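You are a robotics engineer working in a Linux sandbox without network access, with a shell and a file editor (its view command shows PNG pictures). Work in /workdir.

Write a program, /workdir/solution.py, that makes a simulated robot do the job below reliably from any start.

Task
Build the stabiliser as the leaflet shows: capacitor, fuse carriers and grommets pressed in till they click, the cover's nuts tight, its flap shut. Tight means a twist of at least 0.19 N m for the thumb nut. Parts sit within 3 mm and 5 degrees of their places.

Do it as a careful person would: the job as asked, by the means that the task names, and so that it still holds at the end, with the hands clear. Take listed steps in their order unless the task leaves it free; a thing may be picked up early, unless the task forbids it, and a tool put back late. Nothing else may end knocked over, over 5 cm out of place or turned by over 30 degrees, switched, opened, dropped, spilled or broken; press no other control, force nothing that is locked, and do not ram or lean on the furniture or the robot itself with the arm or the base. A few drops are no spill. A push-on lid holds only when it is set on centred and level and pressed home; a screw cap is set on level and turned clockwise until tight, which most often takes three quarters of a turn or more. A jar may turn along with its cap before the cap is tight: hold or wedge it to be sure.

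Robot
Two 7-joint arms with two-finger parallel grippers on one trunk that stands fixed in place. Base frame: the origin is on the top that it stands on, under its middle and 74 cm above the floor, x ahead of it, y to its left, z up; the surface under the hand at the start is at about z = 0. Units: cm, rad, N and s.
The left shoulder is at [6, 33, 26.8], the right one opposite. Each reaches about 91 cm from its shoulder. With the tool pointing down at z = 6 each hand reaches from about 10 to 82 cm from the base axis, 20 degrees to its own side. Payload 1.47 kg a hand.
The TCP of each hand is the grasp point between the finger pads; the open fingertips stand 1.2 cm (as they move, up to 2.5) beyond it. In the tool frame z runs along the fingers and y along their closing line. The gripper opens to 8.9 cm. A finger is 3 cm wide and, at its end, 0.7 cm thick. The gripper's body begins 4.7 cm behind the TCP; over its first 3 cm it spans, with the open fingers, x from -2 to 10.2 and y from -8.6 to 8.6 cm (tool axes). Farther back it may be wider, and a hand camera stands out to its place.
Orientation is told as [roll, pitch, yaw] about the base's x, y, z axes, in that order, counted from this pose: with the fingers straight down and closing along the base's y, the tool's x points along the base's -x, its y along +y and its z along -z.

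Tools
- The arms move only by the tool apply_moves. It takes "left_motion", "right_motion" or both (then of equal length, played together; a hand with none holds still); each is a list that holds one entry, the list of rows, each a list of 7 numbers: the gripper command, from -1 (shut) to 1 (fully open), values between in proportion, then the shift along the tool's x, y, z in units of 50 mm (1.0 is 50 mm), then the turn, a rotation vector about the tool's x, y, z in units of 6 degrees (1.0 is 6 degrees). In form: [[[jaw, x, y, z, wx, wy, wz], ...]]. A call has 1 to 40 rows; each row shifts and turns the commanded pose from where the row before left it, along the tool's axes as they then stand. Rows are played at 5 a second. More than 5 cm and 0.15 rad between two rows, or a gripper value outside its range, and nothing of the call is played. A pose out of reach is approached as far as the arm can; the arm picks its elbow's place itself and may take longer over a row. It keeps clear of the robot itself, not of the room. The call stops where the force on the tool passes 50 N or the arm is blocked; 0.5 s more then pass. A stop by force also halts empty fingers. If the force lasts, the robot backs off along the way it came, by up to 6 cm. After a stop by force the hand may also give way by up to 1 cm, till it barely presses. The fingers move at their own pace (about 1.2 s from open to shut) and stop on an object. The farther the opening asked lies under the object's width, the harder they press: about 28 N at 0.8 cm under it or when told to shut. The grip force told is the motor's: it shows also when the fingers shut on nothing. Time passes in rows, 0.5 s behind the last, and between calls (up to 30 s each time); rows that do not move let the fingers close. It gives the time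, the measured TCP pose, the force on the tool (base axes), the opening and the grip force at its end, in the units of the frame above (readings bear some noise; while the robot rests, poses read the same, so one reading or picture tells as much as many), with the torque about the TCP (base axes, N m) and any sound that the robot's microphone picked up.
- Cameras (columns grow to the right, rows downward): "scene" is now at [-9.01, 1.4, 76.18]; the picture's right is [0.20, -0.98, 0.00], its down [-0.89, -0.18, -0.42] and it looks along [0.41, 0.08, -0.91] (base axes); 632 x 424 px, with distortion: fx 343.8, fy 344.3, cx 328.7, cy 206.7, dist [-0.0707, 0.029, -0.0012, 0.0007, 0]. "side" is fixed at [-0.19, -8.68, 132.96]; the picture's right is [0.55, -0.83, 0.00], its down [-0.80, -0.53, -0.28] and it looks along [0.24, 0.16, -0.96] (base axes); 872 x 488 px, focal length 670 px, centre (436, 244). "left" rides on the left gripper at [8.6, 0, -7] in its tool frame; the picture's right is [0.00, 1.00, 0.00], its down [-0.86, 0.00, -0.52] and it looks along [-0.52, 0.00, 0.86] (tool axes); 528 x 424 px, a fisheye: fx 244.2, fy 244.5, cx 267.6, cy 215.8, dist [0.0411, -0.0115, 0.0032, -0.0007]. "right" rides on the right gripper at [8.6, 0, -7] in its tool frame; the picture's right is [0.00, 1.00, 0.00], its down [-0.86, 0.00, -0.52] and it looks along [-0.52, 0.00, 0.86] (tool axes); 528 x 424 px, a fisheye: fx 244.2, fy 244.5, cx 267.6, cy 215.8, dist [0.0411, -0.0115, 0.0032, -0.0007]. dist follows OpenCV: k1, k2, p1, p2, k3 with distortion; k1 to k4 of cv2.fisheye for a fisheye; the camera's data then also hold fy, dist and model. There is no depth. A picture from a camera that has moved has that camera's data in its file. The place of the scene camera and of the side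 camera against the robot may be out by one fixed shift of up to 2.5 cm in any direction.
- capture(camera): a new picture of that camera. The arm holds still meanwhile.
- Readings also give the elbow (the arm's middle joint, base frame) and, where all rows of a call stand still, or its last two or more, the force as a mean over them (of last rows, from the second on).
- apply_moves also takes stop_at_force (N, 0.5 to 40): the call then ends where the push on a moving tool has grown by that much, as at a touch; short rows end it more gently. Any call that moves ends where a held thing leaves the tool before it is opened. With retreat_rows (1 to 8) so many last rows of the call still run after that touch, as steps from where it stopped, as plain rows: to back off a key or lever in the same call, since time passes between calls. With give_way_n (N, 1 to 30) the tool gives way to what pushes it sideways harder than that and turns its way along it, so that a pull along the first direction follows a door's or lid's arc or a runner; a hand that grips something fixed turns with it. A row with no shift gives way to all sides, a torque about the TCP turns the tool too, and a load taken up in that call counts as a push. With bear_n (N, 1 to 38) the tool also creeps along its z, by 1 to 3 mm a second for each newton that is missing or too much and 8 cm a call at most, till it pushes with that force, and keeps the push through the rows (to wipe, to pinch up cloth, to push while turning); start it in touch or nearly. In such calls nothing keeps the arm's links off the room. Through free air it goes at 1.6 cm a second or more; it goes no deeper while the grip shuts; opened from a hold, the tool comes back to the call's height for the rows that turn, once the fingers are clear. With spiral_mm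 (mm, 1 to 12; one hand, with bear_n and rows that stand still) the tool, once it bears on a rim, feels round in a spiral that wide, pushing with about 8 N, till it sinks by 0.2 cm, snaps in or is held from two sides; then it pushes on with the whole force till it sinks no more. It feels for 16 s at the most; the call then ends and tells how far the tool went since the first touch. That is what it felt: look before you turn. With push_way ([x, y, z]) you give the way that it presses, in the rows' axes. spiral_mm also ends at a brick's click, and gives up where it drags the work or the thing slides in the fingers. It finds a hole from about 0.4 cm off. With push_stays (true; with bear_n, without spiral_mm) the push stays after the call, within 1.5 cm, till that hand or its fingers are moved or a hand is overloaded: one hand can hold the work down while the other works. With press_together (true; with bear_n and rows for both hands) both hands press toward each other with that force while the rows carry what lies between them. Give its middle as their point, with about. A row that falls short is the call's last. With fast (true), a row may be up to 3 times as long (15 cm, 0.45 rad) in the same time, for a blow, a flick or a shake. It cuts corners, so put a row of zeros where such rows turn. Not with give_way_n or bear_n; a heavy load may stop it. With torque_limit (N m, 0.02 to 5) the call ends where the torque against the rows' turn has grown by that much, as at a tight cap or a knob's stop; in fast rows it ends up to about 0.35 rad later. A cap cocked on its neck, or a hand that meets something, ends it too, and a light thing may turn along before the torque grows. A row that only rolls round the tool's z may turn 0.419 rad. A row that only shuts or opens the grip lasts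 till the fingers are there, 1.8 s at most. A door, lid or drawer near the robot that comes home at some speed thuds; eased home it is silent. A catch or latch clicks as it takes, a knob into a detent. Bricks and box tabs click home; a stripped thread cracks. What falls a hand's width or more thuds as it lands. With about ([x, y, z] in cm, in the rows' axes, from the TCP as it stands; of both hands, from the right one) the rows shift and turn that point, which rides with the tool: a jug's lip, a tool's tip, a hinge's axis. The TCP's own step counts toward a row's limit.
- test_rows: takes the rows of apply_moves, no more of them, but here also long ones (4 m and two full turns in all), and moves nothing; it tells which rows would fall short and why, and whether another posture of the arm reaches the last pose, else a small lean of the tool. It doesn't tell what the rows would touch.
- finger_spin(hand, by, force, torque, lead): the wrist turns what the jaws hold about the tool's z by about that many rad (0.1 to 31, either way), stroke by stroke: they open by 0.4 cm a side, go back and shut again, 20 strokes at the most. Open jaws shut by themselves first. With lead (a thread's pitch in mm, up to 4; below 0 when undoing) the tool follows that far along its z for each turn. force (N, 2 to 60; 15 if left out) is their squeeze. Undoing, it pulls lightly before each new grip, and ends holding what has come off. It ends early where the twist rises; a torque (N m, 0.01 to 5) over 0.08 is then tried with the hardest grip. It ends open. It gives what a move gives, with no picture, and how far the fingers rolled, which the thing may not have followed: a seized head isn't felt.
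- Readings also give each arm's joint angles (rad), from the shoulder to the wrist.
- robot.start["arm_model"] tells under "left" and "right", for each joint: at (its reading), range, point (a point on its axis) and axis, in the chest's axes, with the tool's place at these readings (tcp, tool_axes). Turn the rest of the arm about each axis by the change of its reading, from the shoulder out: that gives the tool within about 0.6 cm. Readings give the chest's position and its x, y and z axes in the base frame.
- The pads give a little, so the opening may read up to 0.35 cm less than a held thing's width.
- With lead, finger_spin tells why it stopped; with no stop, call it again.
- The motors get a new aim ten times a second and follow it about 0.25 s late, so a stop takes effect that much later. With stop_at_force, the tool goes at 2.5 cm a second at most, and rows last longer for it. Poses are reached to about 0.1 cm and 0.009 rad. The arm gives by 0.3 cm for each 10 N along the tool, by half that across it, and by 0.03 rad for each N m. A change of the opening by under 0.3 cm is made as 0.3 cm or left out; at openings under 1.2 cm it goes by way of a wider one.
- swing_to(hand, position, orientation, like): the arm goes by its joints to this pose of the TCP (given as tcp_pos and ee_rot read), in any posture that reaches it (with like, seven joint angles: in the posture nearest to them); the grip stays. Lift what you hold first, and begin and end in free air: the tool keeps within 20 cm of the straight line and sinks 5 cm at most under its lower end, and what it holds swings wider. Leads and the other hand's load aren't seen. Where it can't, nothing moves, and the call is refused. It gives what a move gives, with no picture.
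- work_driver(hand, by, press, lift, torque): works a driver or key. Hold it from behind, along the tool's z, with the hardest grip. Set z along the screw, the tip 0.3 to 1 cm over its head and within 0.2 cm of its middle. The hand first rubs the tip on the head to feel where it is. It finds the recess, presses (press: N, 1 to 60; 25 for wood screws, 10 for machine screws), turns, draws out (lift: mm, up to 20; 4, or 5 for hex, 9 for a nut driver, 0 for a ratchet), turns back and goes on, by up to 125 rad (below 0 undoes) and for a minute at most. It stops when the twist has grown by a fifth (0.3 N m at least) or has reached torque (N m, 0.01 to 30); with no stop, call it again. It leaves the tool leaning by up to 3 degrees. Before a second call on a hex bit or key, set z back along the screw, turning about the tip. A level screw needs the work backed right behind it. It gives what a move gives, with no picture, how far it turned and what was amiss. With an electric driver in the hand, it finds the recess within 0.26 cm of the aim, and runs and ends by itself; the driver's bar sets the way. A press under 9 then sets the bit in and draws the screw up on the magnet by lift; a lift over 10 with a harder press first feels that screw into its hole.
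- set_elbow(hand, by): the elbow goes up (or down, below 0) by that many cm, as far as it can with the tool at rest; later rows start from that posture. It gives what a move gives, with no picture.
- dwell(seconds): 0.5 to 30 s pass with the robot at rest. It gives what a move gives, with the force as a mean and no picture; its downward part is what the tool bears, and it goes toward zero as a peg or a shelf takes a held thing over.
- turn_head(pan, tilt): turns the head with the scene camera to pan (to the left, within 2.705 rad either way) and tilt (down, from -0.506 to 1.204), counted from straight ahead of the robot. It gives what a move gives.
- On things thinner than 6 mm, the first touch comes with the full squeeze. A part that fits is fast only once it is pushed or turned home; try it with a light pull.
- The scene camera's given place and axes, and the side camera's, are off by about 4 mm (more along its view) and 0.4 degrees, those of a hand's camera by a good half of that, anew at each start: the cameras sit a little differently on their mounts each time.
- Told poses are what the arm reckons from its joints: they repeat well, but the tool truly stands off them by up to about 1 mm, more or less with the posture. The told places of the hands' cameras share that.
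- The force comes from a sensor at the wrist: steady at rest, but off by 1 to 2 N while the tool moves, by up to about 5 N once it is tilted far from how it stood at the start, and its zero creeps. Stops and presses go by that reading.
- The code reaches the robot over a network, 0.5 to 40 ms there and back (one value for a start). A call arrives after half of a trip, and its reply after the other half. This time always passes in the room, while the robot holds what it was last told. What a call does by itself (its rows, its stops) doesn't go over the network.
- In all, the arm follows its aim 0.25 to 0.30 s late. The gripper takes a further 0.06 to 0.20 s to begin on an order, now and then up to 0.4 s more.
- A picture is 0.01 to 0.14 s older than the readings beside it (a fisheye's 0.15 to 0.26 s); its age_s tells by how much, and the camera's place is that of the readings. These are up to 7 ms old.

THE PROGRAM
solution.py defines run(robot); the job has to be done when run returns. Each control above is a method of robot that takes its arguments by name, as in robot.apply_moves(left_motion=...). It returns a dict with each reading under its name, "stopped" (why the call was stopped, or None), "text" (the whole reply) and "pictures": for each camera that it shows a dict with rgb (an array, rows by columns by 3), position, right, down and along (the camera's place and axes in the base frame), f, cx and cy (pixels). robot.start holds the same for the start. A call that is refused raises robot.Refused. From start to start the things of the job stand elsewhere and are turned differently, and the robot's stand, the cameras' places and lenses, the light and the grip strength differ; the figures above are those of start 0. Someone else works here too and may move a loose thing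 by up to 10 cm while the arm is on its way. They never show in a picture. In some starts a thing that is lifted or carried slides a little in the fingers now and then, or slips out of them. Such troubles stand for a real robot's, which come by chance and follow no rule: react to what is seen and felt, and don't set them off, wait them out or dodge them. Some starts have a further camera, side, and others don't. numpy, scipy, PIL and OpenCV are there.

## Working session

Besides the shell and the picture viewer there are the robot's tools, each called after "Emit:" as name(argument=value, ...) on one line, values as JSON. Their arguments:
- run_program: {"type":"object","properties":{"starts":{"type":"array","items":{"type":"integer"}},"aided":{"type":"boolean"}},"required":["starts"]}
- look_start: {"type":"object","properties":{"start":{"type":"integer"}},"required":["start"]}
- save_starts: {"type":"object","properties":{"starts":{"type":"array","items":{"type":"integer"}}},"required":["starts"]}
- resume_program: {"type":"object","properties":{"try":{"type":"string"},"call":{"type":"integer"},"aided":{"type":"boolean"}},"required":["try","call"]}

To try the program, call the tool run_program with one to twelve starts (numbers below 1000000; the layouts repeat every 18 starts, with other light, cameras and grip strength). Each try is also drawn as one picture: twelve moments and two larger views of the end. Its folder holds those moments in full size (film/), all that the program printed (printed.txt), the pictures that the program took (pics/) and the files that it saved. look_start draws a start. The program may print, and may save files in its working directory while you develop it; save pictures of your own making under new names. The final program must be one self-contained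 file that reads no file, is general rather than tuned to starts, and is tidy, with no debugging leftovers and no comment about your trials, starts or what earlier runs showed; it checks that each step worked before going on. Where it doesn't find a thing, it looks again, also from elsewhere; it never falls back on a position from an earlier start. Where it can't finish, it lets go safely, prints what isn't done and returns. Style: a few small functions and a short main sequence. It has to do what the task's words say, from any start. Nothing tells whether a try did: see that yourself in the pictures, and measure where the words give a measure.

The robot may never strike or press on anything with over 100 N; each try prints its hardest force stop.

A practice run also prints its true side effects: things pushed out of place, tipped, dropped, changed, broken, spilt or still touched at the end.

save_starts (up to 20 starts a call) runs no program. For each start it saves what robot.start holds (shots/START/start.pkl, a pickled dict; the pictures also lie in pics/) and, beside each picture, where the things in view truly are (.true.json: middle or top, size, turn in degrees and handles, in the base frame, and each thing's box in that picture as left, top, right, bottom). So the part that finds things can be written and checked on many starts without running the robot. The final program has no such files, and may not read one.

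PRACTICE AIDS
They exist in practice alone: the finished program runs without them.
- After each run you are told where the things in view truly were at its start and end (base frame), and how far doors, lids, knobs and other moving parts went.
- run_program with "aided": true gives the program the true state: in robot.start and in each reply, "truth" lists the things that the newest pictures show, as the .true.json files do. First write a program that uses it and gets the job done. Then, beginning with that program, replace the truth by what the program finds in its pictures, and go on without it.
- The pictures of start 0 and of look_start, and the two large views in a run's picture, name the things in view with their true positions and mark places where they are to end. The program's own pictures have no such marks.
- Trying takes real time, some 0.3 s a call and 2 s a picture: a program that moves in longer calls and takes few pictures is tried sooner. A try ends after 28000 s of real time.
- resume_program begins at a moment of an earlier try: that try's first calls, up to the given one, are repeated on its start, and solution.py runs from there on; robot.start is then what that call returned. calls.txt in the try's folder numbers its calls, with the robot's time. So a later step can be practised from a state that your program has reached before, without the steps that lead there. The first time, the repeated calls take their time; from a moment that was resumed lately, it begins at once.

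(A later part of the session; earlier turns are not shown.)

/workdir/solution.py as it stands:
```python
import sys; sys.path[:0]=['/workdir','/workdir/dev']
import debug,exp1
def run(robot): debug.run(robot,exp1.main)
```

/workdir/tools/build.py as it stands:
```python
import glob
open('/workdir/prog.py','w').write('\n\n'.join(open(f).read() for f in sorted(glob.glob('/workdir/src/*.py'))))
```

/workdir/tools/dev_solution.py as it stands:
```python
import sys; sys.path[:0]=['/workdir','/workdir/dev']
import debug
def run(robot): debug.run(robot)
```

```bash
cd /workdir && cp tools/dev_solution.py solution.py && python tools/build.py && wc -l src/*.py && ls runs | tail -30
```

```text
  179 src/a_shapes.py
   91 src/b_parts.py
   94 src/c_pictures.py
  125 src/d_fitting.py
   98 src/e_room.py
  234 src/f_arm.py
  131 src/g_look.py
  182 src/h_handle.py
  186 src/i_job.py
 1320 total
013_start30
013_start31
013_start32
013_start33
013_start35
014_start4
015_start5
015_start6
016_start4
017_start4
018_start4
019_start4
020_start0
020_start1
020_start2
020_start3
020_start7
020_start9
021_start0
021_start10
021_start13
021_start2
021_start3
021_start5
021_start6
021_start9
022_start13
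022_start15
022_start2
022_start4
```

```bash
cd /workdir && cat src/h_handle.py
```

```text
# ---------------------------------------------------------------------------- picking and placing

RISE, PLAY = 7, 1.0
# How far a part may sit off its reckoned pose in the fingers, in the tool's axes.
IN_HAND = np.array([0.4, 0.03, 0.05, 0.005, 0.1, 0.005])
# Where to feel for a seat, along the tool's x and y, the likeliest places first.
SEARCH = np.array(sorted(itertools.product(np.arange(-4, 5) * 0.11, np.arange(-3, 4) * 0.09), key=lambda xy: norm(np.multiply(xy, [1, 1.5]))))[:45]


def access(arm, tools, opening):
    """Costs and postures for coming straight down to these poses of the tool."""
    cost, joints = np.full(len(tools), np.inf), np.zeros((len(tools), 7))
    balls, gaps = gripper(opening).balls(), np.where((tools[:, 2, 2] < -0.45) & (abs(tools[:, 2, 1]) < 0.3), 3.0, -1)
    for z in (0, 1.5, 4):
        gaps[gaps > 0] = np.minimum(gaps[gaps > 0], arm.room.gap(place(shift(z=z) @ tools[gaps > 0], balls[:, :3]), balls[:, 3]))
    free = gaps > 0
    if free.any():
        joints[free], cost[free] = arm.postures(shift(z=RISE) @ tools[free], tools[free])
    return cost + 3 * np.maximum(0.6 - gaps, 0) + 2 * (1 + tools[:, 2, 2]), joints


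def holding_costs(arms, kind, poses):
    """The cost of holding a part at each of the poses, by arm and by way of holding it."""
    return np.array([[access(arm, chain(poses, kind.turns, grip), width + PLAY)[0].reshape(len(poses), -1).min(1)
                      for width, grip in kind.holds] for arm in arms])


def free_patches(room, kind):
    """Up to three places on the table with room for a part and the fingers."""
    patches = FLOOR[40:96:8, 112:212:8].reshape(-1, 3)
    busy = room.height > 0
    busy |= room.unit.kind.solid.distance(place(inv(room.unit.pose), FLOOR + [0, 0, 0.1])) < 1
    space = ndimage.distance_transform_edt(~busy)[40:96:8, 112:212:8].ravel() * CELL
    merit, chosen = np.minimum(space, kind.size + 8) - 0.05 * norm(patches - [30, 0, 0], axis=1), []
    for k in np.argsort(-merit):
        if not chosen or space[k] > kind.size + 1 and all(norm(patches[k] - other) > 10 for other in chosen):
            chosen.append(patches[k])
    return shift(*np.transpose(chosen[:3]))


def stands(room, kind):
    """Poses in which a part can be set down."""
    return chain(free_patches(room, kind), around(8), kind.stands)


def choose(arms, part, seat):
    """The ways to hold a part, cheapest first, each with where to set it down if it cannot go straight to its seat."""
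    kind = part.kind
    picking = holding_costs(arms, kind, part.pose[None])
    seating = holding_costs(arms, kind, seat[None]) + np.array([kind.fit_cost(grip) for _, grip in kind.holds])[:, None]
    total, targets = picking + seating, [None]
    if total.min() > 9:
        poses = stands(arms[0].room, kind)
        staging = holding_costs(arms, kind, poses)
        onward = (staging + seating).min((0, 1))
        onward = np.minimum(onward, (staging + (staging + onward).min(2, keepdims=True)).min((0, 1)) + 2)
        total, targets = np.concatenate([total, picking + staging + onward + 2], 2), targets + list(poses)
    ranked = sorted(np.ndindex(total.shape[:2]), key=lambda index: total[index].min())
    return [(total[a, k].min(), arms[a], kind.holds[k], targets[total[a, k].argmin()]) for a, k in ranked[:4] if np.isfinite(total[a, k].min())]


def pick(arms, part, views, seat):
    """Picks up a part. Returns the arm, and a pose to set the part down in if it has to be gripped anew."""
    kind, plans = part.kind, []
    for total, arm, (width, grip), target in choose(arms, part, seat):
        grips = kind.turns @ grip
        cost, joints = access(arm, part.pose @ grips, width + PLAY)
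        plans += [(total + cost[k] - cost.min(), arm, shift(z=RISE) @ part.pose @ grips[k], joints[k], width, grips[k], target)
                  for k in np.argsort(cost)[:3]]
    _, arm, _, _, width, grip, target = first_of(plans)
    view = arm.picture()
    if judge(kind, [view], part.centre)(part.pose[None])[0][0] < 0.15:
        raise Trouble(f"the {kind.name} has moved")
    pose = refine(kind, part.pose, [view] + views, LOOSE if part.raised else FLAT)[0]
    arm.line(shift(z=RISE - 2) @ pose @ grip, width + PLAY, pause=4)
    if not arm.line(pose @ grip, pace=0.6, stop_at_force=8):
        raise Trouble("the fingers met something")
    arm.grip(0)
    if abs(arm.width + 0.1 - width) > 0.35:
        arm.grip(width + PLAY)
        raise Trouble(f"the fingers missed the {kind.name}")
    off = step_of(inv(arm.pose) @ pose @ grip) * [1, 0, 1, 0, 1, 0]
    arm.held, arm.held_width = Thing(kind, nudge(off) @ inv(grip)), arm.width
    for view in arm.room.views:
        view.blank(kind.solid, pose, 0.4)
    arm.line(shift(z=RISE) @ arm.pose, pace=1.2)
    return arm, target


def carry(arm, poses, offset):
    """Carries the held part to the handiest of these poses, which it returns, and stays off it by a shift."""
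    tools = poses @ inv(arm.held.pose)
    cost = access(arm, tools, arm.width + PLAY)[0]
    best = np.argsort(cost)[:6]
    goals = offset(tools[best]) @ tools[best]
    joints, more = arm.postures(goals, shift(z=RISE) @ tools[best], tools[best])
    return first_of(zip(cost[best] + 0.3 * more, [arm] * 6, goals, joints, poses[best]))[4]


def check_hold(arm):
    """Corrects the held part's pose in the fingers from a picture. Returns that view, with the part blanked out."""
    view, kind = arm.picture(), arm.held.kind
    pose = refine(kind, arm.pose @ arm.held.pose, [view], IN_HAND, arm.pose, reaches=(9, 6, 3, 2))[0]
    arm.held.pose = inv(arm.pose) @ pose
    view.blank(kind.solid, pose)
    return view


def release(arm):
    arm.held = None
    arm.grip(arm.width + PLAY)
    arm.line(shift(z=RISE + 2) @ arm.pose, pace=1.5)


def set_down(arm, poses):
    """Sets the held part down in one of these poses. Returns where its centre then is."""
    kind = arm.held.kind
    pose = carry(arm, chain(poses, kind.turns), lambda tools: shift(z=RISE))
    check_hold(arm)
    arm.line(shift(z=1.5) @ pose @ inv(arm.held.pose))
    arm.line(shift(z=-2.2) @ arm.pose, pace=0.15, stop_at_force=3)
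    release(arm)
    return Thing(kind, pose).centre


def fetch(arms, kind, seat):
    """Gets a part of this kind into one of the hands, held so that it can go into its seat. Returns that arm."""
    spot = None
    for _ in range(4):
        arm, target = pick(arms, *find(arms, kind, spot), arms[0].room.unit.pose @ seat)
        if target is None:
            return arm
        spot = set_down(arm, target)
    raise Trouble(f"no grip suits the {kind.name}")


def lookout(kind, tools):
    """The shifts from over a seat to where the camera sees the case past the held part."""
    back = -tools[..., :3, 0] / norm(tools[..., :2, 0], axis=-1, keepdims=True) * (0.5 * kind.size + 1)
    return shift(back[..., 0], back[..., 1], RISE + 2)


def locate(unit, view):
    """Corrects the pose of the case from a picture."""
    pose, share, _ = refine(unit.kind, unit.pose, [view], FLAT, reaches=(9, 6, 3, 2, 2))
    if share < 0.45:
        raise Trouble("the case is not where it was")
    unit.pose = pose


def feel(arm, goal, count):
    """Feels for the seat with the held part, by light touches all round its goal. Tells whether it sank in."""
    rim, drop, force = arm.held.kind.entry
    level = goal[:3, :2] * [[1], [1], [0]]
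    shorts = [rim]
    for offset in SEARCH[:count] @ (level / norm(level, axis=0)).T:
        target, height = shift(*offset) @ goal, max(rim, np.median(shorts))
        for _ in range(3):
            arm.line(shift(z=max(height, shorts[-1]) + 0.4) @ target, pace=0.5, pause=2)
            if norm((origin(arm.pose) - origin(target))[:2]) < 0.04:
                break
        arm.line(shift(z=height - drop - 0.5) @ target, pace=0.07, stop_at_force=force)
        shorts.append(arm.pose[2, 3] - goal[2, 3])
        if shorts[-1] < height - drop:
            return True
    return False


def offer(arm, seat):
    """Starts the held part into its seat. Returns the height that the tool has when the part is home."""
    unit, kind = arm.room.unit, arm.held.kind
    seat = inv(unit.pose) @ carry(arm, unit.pose @ seat @ kind.turns, lambda tools: lookout(kind, tools))
    post = arm.pose
    for count in (9, len(SEARCH)):
        locate(unit, check_hold(arm))
        goal = unit.pose @ seat @ inv(arm.held.pose)
        arm.line(shift(z=RISE + 2) @ goal)
        if arm.line(shift(z=kind.entry[0] + 0.8) @ goal, pace=0.4, stop_at_force=6) and feel(arm, goal, count):
            return goal[2, 3]
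        arm.line(shift(z=RISE + 2) @ goal, pace=1.2)
        arm.line(post)
    raise Trouble(f"the {kind.name} does not go in")
```

```bash
cd /workdir && cat src/i_job.py
```

```text
# ---------------------------------------------------------------------------- the job

def awkwardness(arms, poses):
    """How hard it is, with the case in these poses, to lean over its end with a fuse carrier and to stand upright on its studs."""
    jobs = [shift(FUSES[0], 0, 2.3) @ turn("z", 180) @ carrier.holds[5][1][None]] + [shift(x, 0, 9.7) @ around(4) @ DOWN for x in STUDS]
    return np.max([np.min([access(arm, chain(poses, tools), 4.5)[0].reshape(len(poses), -1).min(1) for arm in arms], 0) for tools in jobs], 0)


def handier_places(arms, pose):
    """Ways along which the case can slide to a handier place, each with its cost. None if it stands well enough."""
    if awkwardness(arms, pose[None])[0] < 4:
        return []
    steps = np.array([(x, y, 0, 0, 0, angle) for x in range(-8, 25, 4) for y in range(-16, 17, 4) for angle in np.arange(-1.6, 1.7, 0.4)])
    ways = about(pose, [0, 0, 0], steps[:, None] * np.linspace(0, 1, 9)[:, None])
    balls = Solid(box("any", span(0, 11), span(0, 5.3), (0.5, 2.5))).balls()
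    gaps = arms[0].room.gap(place(ways, balls[:, :3]), balls[:, 3])
    effort = 0.08 * norm(steps * [1, 1, 0, 0, 0, 10], axis=1) + np.where((gaps >= min(0.45, gaps[0, 0])).all(1), 0, np.inf)
    nearest = [k for k in np.argsort(effort)[:250] if np.isfinite(effort[k])]
    costs = effort[nearest] + awkwardness(arms, ways[nearest, -1])
    return [(costs[k], ways[nearest[k]]) for k in np.argsort(costs)[:6] if np.isfinite(costs[k])]


def place_case(arms):
    """Slides the case by its wall to a handier place, if the arms cannot do all the work where it stands."""
    room, unit, plans = arms[0].room, arms[0].room.unit, []
    room.unit = None
    ways, room.unit = handier_places(arms, unit.pose), unit
    holds = np.array([grip for _, grip in case.holds])
    for arm, (cost, way) in itertools.product(arms, ways):
        joints, more = arm.postures(shift(z=RISE) @ way[0] @ holds, *(way[::2, None] @ holds))
        more += access(arm, way[0] @ holds, 1.6)[0]
        plans += [(cost + more[k], arm, shift(z=RISE) @ way[0] @ grip, joints[k], way @ grip) for k, grip in enumerate(holds)]
    if plans:
        _, arm, _, _, tools = first_of(plans)
        arm.grip(1.6)
        if not arm.line(tools[0], pace=0.6, stop_at_force=8):
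            raise Trouble("the fingers met something")
        arm.grip(0)
        for tool in tools[1:]:
            if not arm.line(shift(z=0.2) @ tool, pace=0.5, pause=0, stop_at_force=25):
                break
        release(arm)
        survey(arms)


def finish(arm, kind, seat):
    """Lets go of a part that is in its seat, which makes it part of the case."""
    release(arm)
    arm.room.unit.kind = arm.room.unit.kind.joined(kind, seat)


def press_down(arm, height, force):
    """Presses straight down towards a height, each time harder, until something snaps or the force is reached."""
    for limit in np.linspace(12, force, 6):
        if "snap" not in arm.room.heard:
            arm.line(shift(z=height - 0.5 - 0.04 * limit - arm.pose[2, 3]) @ arm.pose, pace=0.1, pause=3, stop_at_force=limit)


def press_in(arms, kind, seat):
    arm = fetch(arms, kind, seat)
    arm.room.heard = ""
    press_down(arm, offer(arm, seat), 27)
    finish(arm, kind, seat)


def push_home(arms, kind, seat):
    """Presses on a part that has not yet snapped in with the fingertips, which leave room for a wall between them."""
    room = arms[0].room
    if "snap" in room.heard:
        return
    top, plans = seat @ shift(z=kind.solid.corners[-1, 2] + fingertip(0.7)) @ around(2) @ DOWN, []
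    for arm in arms:
        joints, cost = arm.postures(shift(z=RISE + 2) @ room.unit.pose @ top, room.unit.pose @ top)
        plans += zip(cost, [arm] * 2, shift(z=RISE + 2) @ room.unit.pose @ top, joints, top)
    _, arm, _, _, tool = first_of(plans)
    arm.grip(0.7)
    locate(room.unit, arm.picture())
    arm.line(shift(z=2.5) @ room.unit.pose @ tool, pace=0.5, stop_at_force=6)
    press_down(arm, tool[2, 3], 36)
    arm.line(shift(z=RISE + 2) @ arm.pose)
    if "snap" not in room.heard:
        raise Trouble(f"the {kind.name} does not snap in")


def put_on_cover(arms, seat):
    arm = fetch(arms, cover, seat)
    offer(arm, seat)
    finish(arm, cover, seat)


def tighten_nut(arms, seat):
    """Sets a nut on its stud and spins it down until the wrist feels more twist than the job asks for."""
    arm = fetch(arms, nut, seat)
    height = offer(arm, seat)
    arm.line(shift(z=-0.8) @ arm.pose, pace=0.07, stop_at_force=3)
    if arm.pose[2, 3] < height + 0.25:
        raise Trouble("the nut slides over the thread")
    arm.held = None
    for torque in (0.24, 0.24, 0.24, 0.22, 0.21):
        arm.take(arm.robot.finger_spin(hand=arm.side, by=31, force=15, torque=torque, lead=1))
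        if arm.width < 2.4:
            raise Trouble("the nut fell off")
        if "rose to the torque" in (arm.reply["stopped"] or "") and arm.pose[2, 3] < height + 0.35:
            return finish(arm, nut, seat)
    release(arm)
    raise Stuck("the nut does not come tight")


def shut_flap(arms):
    """Tips the flap over with the closed fingers and presses it down until it clicks."""
    unit, plans = arms[0].room.unit, []
    arc = [(4.77 - 4.8 * np.cos(angle), 9.35 + 4.8 * np.sin(angle)) for angle in np.radians([75, 55, 35, 15, 0])]
    track = shift(-6.3, *np.transpose([(10, 19), (10, 14), *arc, (0, 8.8)]))
    for arm, roll in itertools.product(arms, (90, -90)):
        path = unit.pose @ track @ turn("z", roll) @ DOWN
        joints, cost = arm.postures(*path[[0, 1, -1], None])
        plans.append((cost[0], arm, path[0], joints[0], path))
    _, arm, _, _, path = first_of(plans)
    arm.grip(0)
    arm.room.heard = ""
    for pose in path[1:]:
        if not arm.line(pose, pace=0.4, pause=0, stop_at_force=10):
            break
    arm.line(shift(z=RISE + 2) @ arm.pose)
    if "click" not in arm.room.heard:
        raise Trouble("the flap did not click")


PUSH_FITS = [("capacitor", capacitor, shift(6.8, 1.4, 0.8)),
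             *[(f"fuse carrier {k + 1}", carrier, shift(x, 0, 2.3)) for k, x in enumerate(FUSES)],
             *[(f"grommet {k + 1}", grommet, shift(x, -4.9, 3.3)) for k, x in enumerate(NOTCHES)]]
STEPS = [("case", place_case), *[(name, step, kind, seat) for name, kind, seat in PUSH_FITS for step in (press_in, push_home)],
         ("cover", put_on_cover, shift(z=5.95)),
         *[(f"thumb nut {k + 1}", tighten_nut, shift(x, 0, 6.9)) for k, x in enumerate(STUDS)],
         ("flap", shut_flap)]


def put_away(arm):
    """Sets down the held part: as it stands best, or else just as it hangs."""
    room, held = arm.room, arm.held
    try:
        set_down(arm, stands(room, held.kind))
    except NoWay:
        tools = chain(free_patches(room, held.kind), around(8), DOWN)
        lowest = max(place(held.pose, held.kind.solid.corners)[:, 2].max(), fingertip(arm.width) + 0.4)
        set_down(arm, shift(z=lowest) @ tools @ held.pose)


def stand_back(arms):
    """Lifts the hands clear, and sets down whatever they hold."""
    for arm in arms:
        if arm.pose[2, 3] < 16:
            arm.line(shift(z=16 - arm.pose[2, 3]) @ arm.pose, pace=1.2)
        if arm.held:
            put_away(arm)


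def attempt(arms, step, arguments, stale):
    """Does a step. After any trouble it maps the table anew and starts the step over."""
    for setbacks in range(8):
        arms[0].room.setbacks = setbacks
        try:
            if stale or setbacks:
                stand_back(arms)
                survey(arms)
            for arm in arms:
                if not arm.calibrated:
                    calibrate(arm)
            return step(arms, *arguments)
        except Trouble as trouble:
            reason = str(trouble)
    raise Stuck(reason)


def run(robot):
    arms = wake(robot)
    for number, (name, step, *arguments) in enumerate(STEPS):
        try:
            attempt(arms, step, arguments, name in ("case", "thumb nut 1"))
        except Stuck as reason:
            print(f"Stopped at the {name}: {reason}. Not done: {', '.join(dict.fromkeys(row[0] for row in STEPS[number:]))}.")
            break
    with contextlib.suppress(Trouble):
        stand_back(arms)
        for arm in arms:
            arm.park()
```

```bash
cd /workdir && cat src/a_shapes.py src/b_parts.py src/c_pictures.py
```

```text
"""Builds the voltage stabiliser of the leaflet.

The hand cameras map the table and find each part by matching a small solid model to their
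pictures. A part is then picked up, checked in the fingers and put in its place; one that lies
the wrong way up is first stood up on a free patch of table. Lengths are in cm, poses are 4 x 4
matrices, and most functions take whole stacks of poses at once.
"""
import contextlib
import functools
import itertools

import cv2
import numpy as np
from scipy import ndimage
from scipy.sparse.csgraph import dijkstra
from scipy.spatial import cKDTree
from scipy.spatial.transform import Rotation


class Trouble(Exception):
    """A step did not go as planned."""


class NoWay(Trouble):
    """An arm cannot get to a pose."""


class Stuck(Exception):
    """The job cannot be finished."""


# ---------------------------------------------------------------------------- poses

inv = np.linalg.inv
norm = np.linalg.norm
DOWN = np.diag([-1.0, 1, -1, 1])
CUBE = np.array(list(itertools.product((-1, 1), repeat=3)))


def shift(x=0, y=0, z=0):
    offset = np.stack(np.broadcast_arrays(x, y, z), -1)
    pose = np.tile(np.eye(4), offset.shape[:-1] + (1, 1))
    pose[..., :3, 3] = offset
    return pose


def turn(axis, degrees):
    return nudge(np.radians(degrees)[..., None] * np.eye(6)[3 + "xyz".index(axis)])


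def nudge(step):
    """The pose of a shift and a rotation vector, six numbers in all."""
    step = np.asarray(step, float)
    pose = shift(step[..., 0], step[..., 1], step[..., 2])
    pose[..., :3, :3] = Rotation.from_rotvec(step[..., 3:].reshape(-1, 3)).as_matrix().reshape(step.shape[:-1] + (3, 3))
    return pose


def step_of(pose):
    """The reverse of nudge."""
    spin = Rotation.from_matrix(pose[..., :3, :3].reshape(-1, 3, 3)).as_rotvec()
    return np.concatenate([pose[..., :3, 3], spin.reshape(pose.shape[:-2] + (3,))], -1)


def chain(*stacks):
    """Every product of one pose from each stack."""
    result = np.eye(4)[None]
    for stack in stacks:
        result = (result[:, None] @ np.reshape(stack, (-1, 4, 4))).reshape(-1, 4, 4)
    return result


def place(pose, points):
    return np.asarray(points, float) @ np.swapaxes(pose[..., :3, :3], -1, -2) + pose[..., None, :3, 3]


def origin(pose):
    return pose[..., :3, 3]


def around(count):
    return turn("z", np.arange(count) * 360 / count)


# ---------------------------------------------------------------------------- shapes

def box(colour, x, y, z):
    return colour, *zip(x, y, z), False


def disc(colour, x, y, radius, z):
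    return colour, (x - radius, y - radius, z[0]), (x + radius, y + radius, z[1]), True


def span(middle, half):
    return middle - half, middle + half


class Solid:
    """A shape made of boxes and upright cylinders. Of two colours named, the first is for faces that look up."""

    def __init__(self, *pieces):
        self.pieces = pieces
        colours, low, high, is_round = zip(*pieces)
        self.paints = np.array([name for colour in colours for name in (colour.split()[0], colour.split()[-1])] + ["shade"])
        low, high = np.minimum(low, high), np.maximum(low, high)
        self.middle, self.half, self.round = (high + low) / 2, (high - low) / 2, np.array(is_round)
        self.corners = np.array(list(itertools.product(*zip(low.min(0), high.max(0)))))
        self.centre = self.corners.mean(0)

    def distance(self, points):
        """How far the points are outside the shape."""
        offset = abs(points[..., None, :] - self.middle)
        out = offset - self.half
        radial = norm(offset[..., :2], axis=-1, keepdims=True) - self.half[:, :1]
        out[..., :2] = np.where(self.round[:, None], radial * [1, 0] - [0, 99], out[..., :2])
        return (norm(np.maximum(out, 0), axis=-1) + np.minimum(out.max(-1), 0)).min(-1)

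    def cast(self, poses, eye, rays):
        """How far each ray from the eye goes, and which paint it meets: see paints."""
        eye = place(inv(poses), [eye]).astype(np.float32)
        rays = (rays @ poses[..., :3, :3]).astype(np.float32) + 1e-9
        ways = np.moveaxis(rays, -1, 0).copy()
        depth, piece = np.full(ways.shape[1:], 1e4, np.float32), np.full(ways.shape[1:], -1)
        for k, (middle, half) in enumerate(zip(np.float32(self.middle), np.float32(self.half))):
            offset = np.moveaxis(middle - eye, -1, 0)
            along, reach = offset / ways, (half / abs(ways.T)).T
            if self.round[k]:
                square = (ways[:2] ** 2).sum(0)
                along[:2] = (offset * ways)[:2].sum(0) / square
                chord = along[0] ** 2 + (half[0] ** 2 - (offset[:2] ** 2).sum(0)) / square
                reach[:2] = np.sign(chord) * np.sqrt(abs(chord))
            near, far = (along - reach).max(0), (along + reach).min(0)
            hit = (near < far) & (near < depth) & (near > 0)
            depth[hit], piece[hit] = near[hit], k
        normal = (eye + depth[..., None] * rays - self.middle[piece]) / self.half[piece]
        flat = abs(normal) >= abs(normal).max(-1, keepdims=True)
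        flat[..., :2] |= self.round[piece][..., None] & (abs(normal[..., 2:]) < 0.99)
        flat[..., 2] &= ~flat[..., 0]
        upward = (normal * flat * poses[..., None, 2, :3]).sum(-1) > 0.5
        return depth, np.where(piece < 0, -1, 2 * piece + ~upward)

    def edges(self, spacing):
        """Short strokes along all edges, as their two ends."""
        lines = []
        for middle, half, is_round in zip(self.middle, self.half, self.round):
            rim = around(24)[:, :3, 0] if is_round else np.array([[1, 1, 0], [-1, 1, 0], [-1, -1, 0], [1, -1, 0]])
            top, foot = middle + half * (rim + [0, 0, 1]), middle + half * (rim - [0, 0, 1])
            lines += zip(top, np.roll(top, 1, 0))
            lines += [*zip(foot, np.roll(foot, 1, 0)), *zip(top, foot)] if half[2] > 0.03 or is_round else []
        stops = [np.linspace(a, b, int(norm(a - b) / spacing) + 2) for a, b in lines if norm(a - b) > 0.05]
        return np.vstack([points[:-1] for points in stops]), np.vstack([points[1:] for points in stops])

    def balls(self, least=0.0):
        """Balls (x, y, z, radius) that fill the shape."""
        rows = []
        for middle, half in zip(self.middle, self.half):
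            radius = max(half.min(), least)
            room = np.maximum(half - radius, 0)
            steps = [np.linspace(-r, r, int(np.ceil(1.3 * r / radius)) + 1) for r in room]
            rows += [[*(middle + offset), radius] for offset in itertools.product(*steps)]
        return np.array(rows)


def fingertip(opening):
    """How far the fingers reach beyond the TCP."""
    return np.sqrt(5.8 ** 2 - (opening / 2 - 0.8) ** 2) - 3.3


def gripper(opening):
    tip, pad = fingertip(opening), opening / 2
    fingers = [box("black", span(0, x), (side * (pad + near), side * (pad + far)), (tip - back, tip - front))
               for side in (-1, 1)
               for x, near, far, front, back in ((1.5, 0, 0.7, 0, 0.8), (1.5, 0, 1.25, 0.8, 4),
                                                 (1, 0.2, 3, 4, 6.4), (1, 1.3, 4.7, 6, 8.6))]
    return Solid(*fingers,
                 box("white", span(0, 3), span(0, 5.8), (-11, -4.4)), box("white", span(0, 4.3), span(0, 5.5), (-17, -9)),
                 box("white", (-6.6, -2.6), span(0, 2.6), (-13.6, -7.1)),
                 box("black", (6.8, 11.2), span(0, 2.2), (-10.2, -5.8)), box("black", (3, 8.5), span(0, 1.9), (-13.3, -8.5)))
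# ---------------------------------------------------------------------------- the parts

FUSES, NOTCHES, STUDS = (-2.1, -6.1), (1.4, 6.02), (-9.57, 9.57)
WALLS = [((-10.7, 10.7), (4.8, 5)), ((-10.7, -10.5), (-5, 5)), ((10.5, 10.7), (-5, 5)),
         ((-10.7, 0.56), (-5, -4.8)), ((2.24, 5.18), (-5, -4.8)), ((6.86, 10.7), (-5, -4.8))]
CASE = Solid(box("blue", span(0, 10.7), span(0, 5), (0, 0.3)), box("blue", (0, 7), (-5, -4.8), (0, 3.6)),
             *[box("rim blue", x, y, (0, 6.6)) for x, y in WALLS],
             *[box("white shade", span(x, 1.2), span(0, 2.5), (0.3, 3.4)) for x in FUSES],
             *[box("shade", span(x, 0.175), span(y, 0.556), (3.4, 3.41)) for x in FUSES for y in (-1.4, 1.4)],
             *[box("blue", span(x, 0.9), span(0, 0.9), (0, 6.57)) for x in STUDS],
             *[disc("any", x, 0, 0.25, (6.57, 8.2)) for x in STUDS],
             box("any", span(2.3, 2.25), span(2.3, 1.1), (0.3, 4.95)), box("any", (0.8, 3.8), (0.1, 4.5), (1, 4.2)),
             disc("any", 6.8, 1.4, 1.65, (0.3, 2.27)))
OPEN_FLAP = [box("any", span(-4, 3.75), y, z) for y, z in (((3.1, 4.2), (0.8, 3)), ((3.9, 5), (3, 5.2)), ((4.6, 5.8), (5.2, 7.3)))]
COVER = Solid(*[box("white shade", x, span(0, 5.2), (0.65, 0.8)) for x in ((-0.1, 10.95), (-10.95, -7.9))],
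              *[box("white shade", (-7.9, -0.1), (3.32 * side, 5.2 * side), (0.65, 0.8)) for side in (-1, 1)],
              *[box("any", span(0, 10.95), (5.05 * side, 5.2 * side), (0, 0.65)) for side in (-1, 1)],
              *[box("any", (10.8 * side, 10.95 * side), span(0, 5.2), (0, 0.65)) for side in (-1, 1)],
              box("black soot", span(0.8, 0.55), span(0, 3), (3, 4.2)),
              *[box("any", span(0.8, 0.4), span(y, 0.4), (0.8, 3)) for y in (-2.5, 2.5)],
              *OPEN_FLAP, box("any", span(-4, 0.7), (5, 6.6), (4.8, 6.3)),
              *[disc("any", x, 0, 0.7, (0.8, 1.2)) for x in STUDS],
              *[box("shade", span(5 + 2.39 * column, 1), span(0.757 * row, 0.13), (0.8, 0.81))
                for column in (-1, 0, 1) for row in np.arange(-4.5, 5)])
CAPACITOR = Solid(disc("navy teal", 0, 0, 1.37, (0, 4.45)), disc("steel", 0, 0, 1.33, (4.45, 4.5)))
CARRIER = Solid(box("brown umber", span(0, 0.97), span(0, 2.27), (1.13, 3.47)),
                *[box("brass olive", span(0, 0.1), span(y, 0.5), (0, 1.13)) for y in (-1.4, 1.4)])
GROMMET = Solid(*[box("black soot", span(0, 1.2), (0.2 * side, 0.63 * side), (0, 2.4)) for side in (-1, 1)],
                box("soot", span(0, 0.82), span(0, 0.2), (0.38, 2.38)), box("black soot", span(0, 0.82), span(0, 0.2), (2.38, 2.4)))
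NUT = Solid(disc("brass olive", 0, 0, 1.24, (0.4, 1.4)), disc("brass olive", 0, 0, 0.65, (0, 0.4)), disc("shade", 0, 0, 0.33, (-0.01, 1.41)))


def grips(width, *ways, frame=np.eye(4)):
    """Ways to hold a part, as its width and the tool's pose on it. Each way names the tool's lean and where the fingertips are."""
    return [(width, frame @ shift(x, 0, z) @ turn("y", lean) @ DOWN @ turn("z", roll) @ shift(z=-fingertip(width)))
            for lean, x, z in ways for roll in (0, 180)]


class Kind:
    """A kind of thing: its shape, its telling colours with their heights, and how it may lie and be held.

    Its entry is how far it stays above its seat if it misses, how much deeper it surely goes if not, and the force to feel that with."""

    def __init__(self, name, solid, signs, lying=(), symmetry=1, holds=(), stands=(0,), lean=45, entry=None):
        self.name, self.solid, self.signs, self.turns, self.holds = name, solid, signs, around(symmetry), holds
        self.lean, self.entry, self.size = lean, entry, norm(solid.corners[0] - solid.centre)
        self.rough = Solid(*[piece for piece, half in zip(solid.pieces, np.sort(solid.half)) if half[1] * half[2] > 0.004 * self.size ** 2])
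        self.strokes = [shape.edges(0.1 * self.size ** 0.6) for shape in (solid, self.rough)]
        self.rests, self.stands = self.on_table([("y", 0), *lying]), self.on_table([("y", angle) for angle in stands])

    def on_table(self, ways):
        centred = np.array([turn(*way) for way in ways]) @ shift(*-self.solid.centre)
        return shift(z=-place(centred, self.solid.corners)[..., 2].min(1)) @ centred

    def fit_cost(self, grip):
        return 0 if -grip[2, 2] > np.cos(np.radians(self.lean + 1)) else np.inf

    def joined(self, part, seat):
        """This kind with a part in it."""
        pieces = [(colour if part is cover else "any", low + origin(seat), high + origin(seat), is_round)
                  for colour, low, high, is_round in part.solid.pieces]
        return Kind(self.name, Solid(*self.solid.pieces, *pieces), [("white", 6.8)] if part is cover else self.signs)


class Thing:
    def __init__(self, kind, pose, raised=False):
        self.kind, self.pose, self.raised = kind, pose, raised

    @property
    def centre(self):
        return place(self.pose, [self.kind.solid.centre])[0]


ACROSS = turn("z", 90)
case = Kind("case", CASE, [("blue", 3)], holds=[hold for x, y in ((2, 4.9), (-4, 4.9), (-2, -4.9))
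                                               for hold in grips(0.2, (0, 0, 4.8), (25, 0, 5), (-25, 0, 5), frame=shift(x, y))])
cover = Kind("cover", COVER, [("white", 1.5)], entry=(1.6, 1.25, 4),
             holds=grips(1.08, (0, 0, 2.6), (20, -0.3, 2.5), (-20, 0.3, 2.5), (-33, 0.5, 2.6), (-45, 0.7, 2.7), frame=shift(0.8) @ ACROSS))
capacitor = Kind("capacitor", CAPACITOR, [("steel", 4.5), ("navy", 2.2)], [("y", 90), ("y", 180)], 24,
                 grips(2.76, (0, 0, 2.8), (20, -0.2, 2.8), (45, 0, 2.6), (90, -0.9, 2.25), (135, 0, 1.9)), entry=(1.47, 0.7, 5))
carrier = Kind("fuse carrier", CARRIER, [("brown", 1.6)], [("y", 90), ("y", 180), ("x", 90)], 2,
               grips(4.6, (0, 0, 1.5), (20, 0, 1.9), (35, 0.4, 2.1), (45, 0.3, 2.35), (57, 0.1, 2.3), (70, -0.2, 2.3), (90, -0.7, 2.3),
                     (110, -0.2, 2.3), (123, 0.1, 2.3), (135, 0.3, 2.2), (180, 0, 3.1))
               + grips(2, (0, 0, 1.5), (45, 0.3, 2.3), (135, 0.3, 2.25), frame=ACROSS)
               + grips(3.47, (0, 0, -0.7), frame=shift(z=1.735) @ turn("y", 90) @ ACROSS), [90], entry=(1.1, 0.3, 8))
grommet = Kind("grommet", GROMMET, [("black", 1.4)], [("y", 90), ("y", 180), ("x", 90)], 2,
               grips(1.27, (0, 0, 0.7), (20, -0.1, 0.9), (33, -0.1, 1.1), (45, 0.1, 1.3), (90, -0.6, 1.2), (135, 0.1, 1.1), (180, 0, 1.7))
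               + grips(2.4, (0, 0, 0.7), (25, 0, 0.9), (45, 0.6, 1.3), frame=ACROSS), entry=(3.3, 2.2, 5))
nut = Kind("thumb nut", NUT, [("brass", 1.1)], [("y", 90), ("y", 180)], 12,
           grips(2.48, (0, 0, 0.3), (15, -0.3, 0.65), (30, -0.6, 1), (45, -0.6, 1.3), (85, -0.6, 1.7), (120, -0.8, -0.05)),
           [0, 25, 100], lean=0, entry=(1.27, 0.35, 3))
# ---------------------------------------------------------------------------- pictures

class View:
    """A picture with its camera. Colours are told as logarithms, against the green of the table, and with how burnt out they are."""

    def __init__(self, picture, tool=None, opening=0.0, mount=np.eye(4)):
        self.told = shift(*picture["position"])
        axes = np.transpose([picture["right"], picture["down"], picture["along"]])
        self.told[:3, :3] = Rotation.from_matrix(axes).as_matrix()
        self.pose, self.tool = self.told @ mount, tool
        self.focus = np.array([picture["f"], picture.get("fy", picture["f"])])
        self.centre = np.array([picture["cx"], picture["cy"]])
        self.bend, self.fisheye = picture.get("dist", np.zeros(5)), picture.get("model") == "fisheye"
        self.rgb = np.asarray(picture["rgb"], np.float32)
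        self.size = np.array(self.rgb.shape[1::-1])
        smooth = np.log(cv2.GaussianBlur(self.rgb, (0, 0), 0.8) + 8)
        self.clear = np.ones(self.rgb.shape[:2], bool)
        if tool is not None:
            column, row = np.meshgrid(*map(np.arange, self.size)) - self.centre[:, None, None]
            self.clear = (np.hypot(column, row) <= 265) & (row <= 138)
            self.blank(Solid(*gripper(opening).pieces[:8]), tool, [0.15, 0.03, 0.1])
        self.table = self.table_colour(smooth[self.clear][::7])
        self.colour = np.float32(np.dstack([(smooth - self.table) @ TONES.T, np.clip(2 * smooth.mean(2) - 10.1, 0, 1)]))
        self.green = (abs(self.colour[..., 1]) < 0.06) & (abs(self.colour[..., 2]) < 0.08) & self.clear & (abs(self.colour[..., 0] + 0.1) < 0.7)

    def blank(self, solid, pose, margin=0.2):
        """Leaves out the pixels that a shape hides."""
        mask = self.clear.astype(np.uint8)
        for middle, half in zip(solid.middle, solid.half):
            outline = self.project(place(pose, middle + (half + margin) * CUBE))
            cv2.fillConvexPoly(mask, cv2.convexHull(outline.round().astype(np.int32)), 0)
        self.clear = mask > 0

    def table_colour(self, pixels):
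        tone = pixels @ TONES.T
        green = np.array([4.4, 0.16, 0.05])
        for width in (0.09, 0.06, 0.05, 0.05):
            pick = norm((tone - green)[:, 1:] * [1.7, 1], axis=1) < width
            green = np.median(tone[pick], 0) if pick.sum() > 100 else green
        return inv(TONES) @ green

    def project(self, points):
        """Pixels of points; what lies behind the camera goes far outside the picture."""
        local = (points - origin(self.pose)) @ self.pose[:3, :3]
        off_axis = np.hypot(local[..., 0], local[..., 1]) + 1e-9
        angle = np.arctan2(off_axis, local[..., 2])
        k, r = self.bend, angle if self.fisheye else np.tan(np.minimum(angle, 1.5))
        s = r * r
        r = r * (1 + s * (k[0] + s * (k[1] + s * (k[2] + s * k[3]))) if self.fisheye else 1 + s * (k[0] + s * k[1]))
        return local[..., :2] * (np.where(angle < 1.2, r, 9) / off_axis)[..., None] * self.focus + self.centre

    def rays(self, pixels):
        """Directions of a hand camera's pixels."""
        flat = (pixels - self.centre) / self.focus
        angle = r = norm(flat, axis=-1, keepdims=True) + 1e-9
        for _ in range(6):
            angle = r / np.polyval([*self.bend[::-1], 1], angle * angle)
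        return np.concatenate([flat / r * np.sin(angle), np.cos(angle)], -1) @ self.pose[:3, :3].T

    def read(self, image, pixels):
        """The image's values at the nearest pixels, zero outside it."""
        inside = ((pixels >= 0) & (pixels < self.size - 1)).all(-1)
        index = np.where(inside[..., None], pixels + 0.5, 0).astype(int)
        values = image[index[..., 1], index[..., 0]]
        values[~inside] = 0
        return values


TONES = np.array([[1 / 3, 1 / 3, 1 / 3], [-0.5, 1, -0.5], [0.5, 0, -0.5]], np.float32)
GREY = np.array([-0.14, 0], np.float32)
# Brightness, greenness and warmth; their spreads; and the brightness at which glare has washed the colour out.
COLOURS = {"table": (-0.2, 0, 0, 0.55, 0.035, 0.04, 9), "white": (0.85, -0.137, -0.005, 0.25, 0.025, 0.025, 9),
           "blue": (-0.3, -0.105, -0.115, 0.5, 0.03, 0.03, 9), "rim": (0.7, -0.11, -0.09, 0.45, 0.04, 0.06, 9),
           "steel": (0.7, -0.14, -0.025, 0.35, 0.025, 0.035, 9), "grey": (0, -0.1, 0, 0.45, 0.05, 0.04, 9),
           "black": (-0.55, -0.15, -0.022, 0.3, 0.028, 0.025, 9), "soot": (-1.2, -0.1, -0.01, 0.38, 0.05, 0.03, 9),
           "navy": (-0.4, -0.15, -0.3, 0.4, 0.04, 0.1, 0.9), "teal": (-0.45, -0.12, -0.17, 0.35, 0.05, 0.11, 9),
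           "brown": (-0.15, -0.25, 0.28, 0.45, 0.035, 0.055, 0.6), "umber": (-0.8, -0.12, 0.19, 0.35, 0.07, 0.1, 9),
           "brass": (0.15, 0.245, 0.6, 0.65, 0.065, 0.1, 9), "olive": (-0.55, 0.13, 0.3, 0.35, 0.11, 0.2, 9),
           "shade": (-0.9, 0, 0.2, 0.7, 0.2, 0.35, 9), "any": (0, -0.12, 0, 1, 0.08, 0.25, 9)}


def likeness(colours, name):
    """From 0 to 1, how much the colours are like the named one."""
    mean, spread, glare = np.split(np.float32(COLOURS[name]), [3, 6])
    offset = colours[..., :3] - mean
    offset[..., 1:] += (mean[1:] - GREY) * np.clip(colours[..., :1] + 1 - glare, colours[..., 3:] * (name != "table"), 1)
    return (1 + ((offset / spread) ** 2).sum(-1) / 12) ** -4


def evidence(colours, name):
    """From -1 to 1, how much the colours speak for the named one and against the table and the clutter on it."""
    own, table = (likeness(colours, key) / np.prod(COLOURS[key][3:6]) for key in (name, "table"))
    doubt = 0.05 if name in ("white", "blue", "steel", "black", "navy", "brown", "brass") else 0.3
    return np.log(doubt + np.minimum(own / (table * (1 - colours[..., 3]) + 12), 15)) / 3
```

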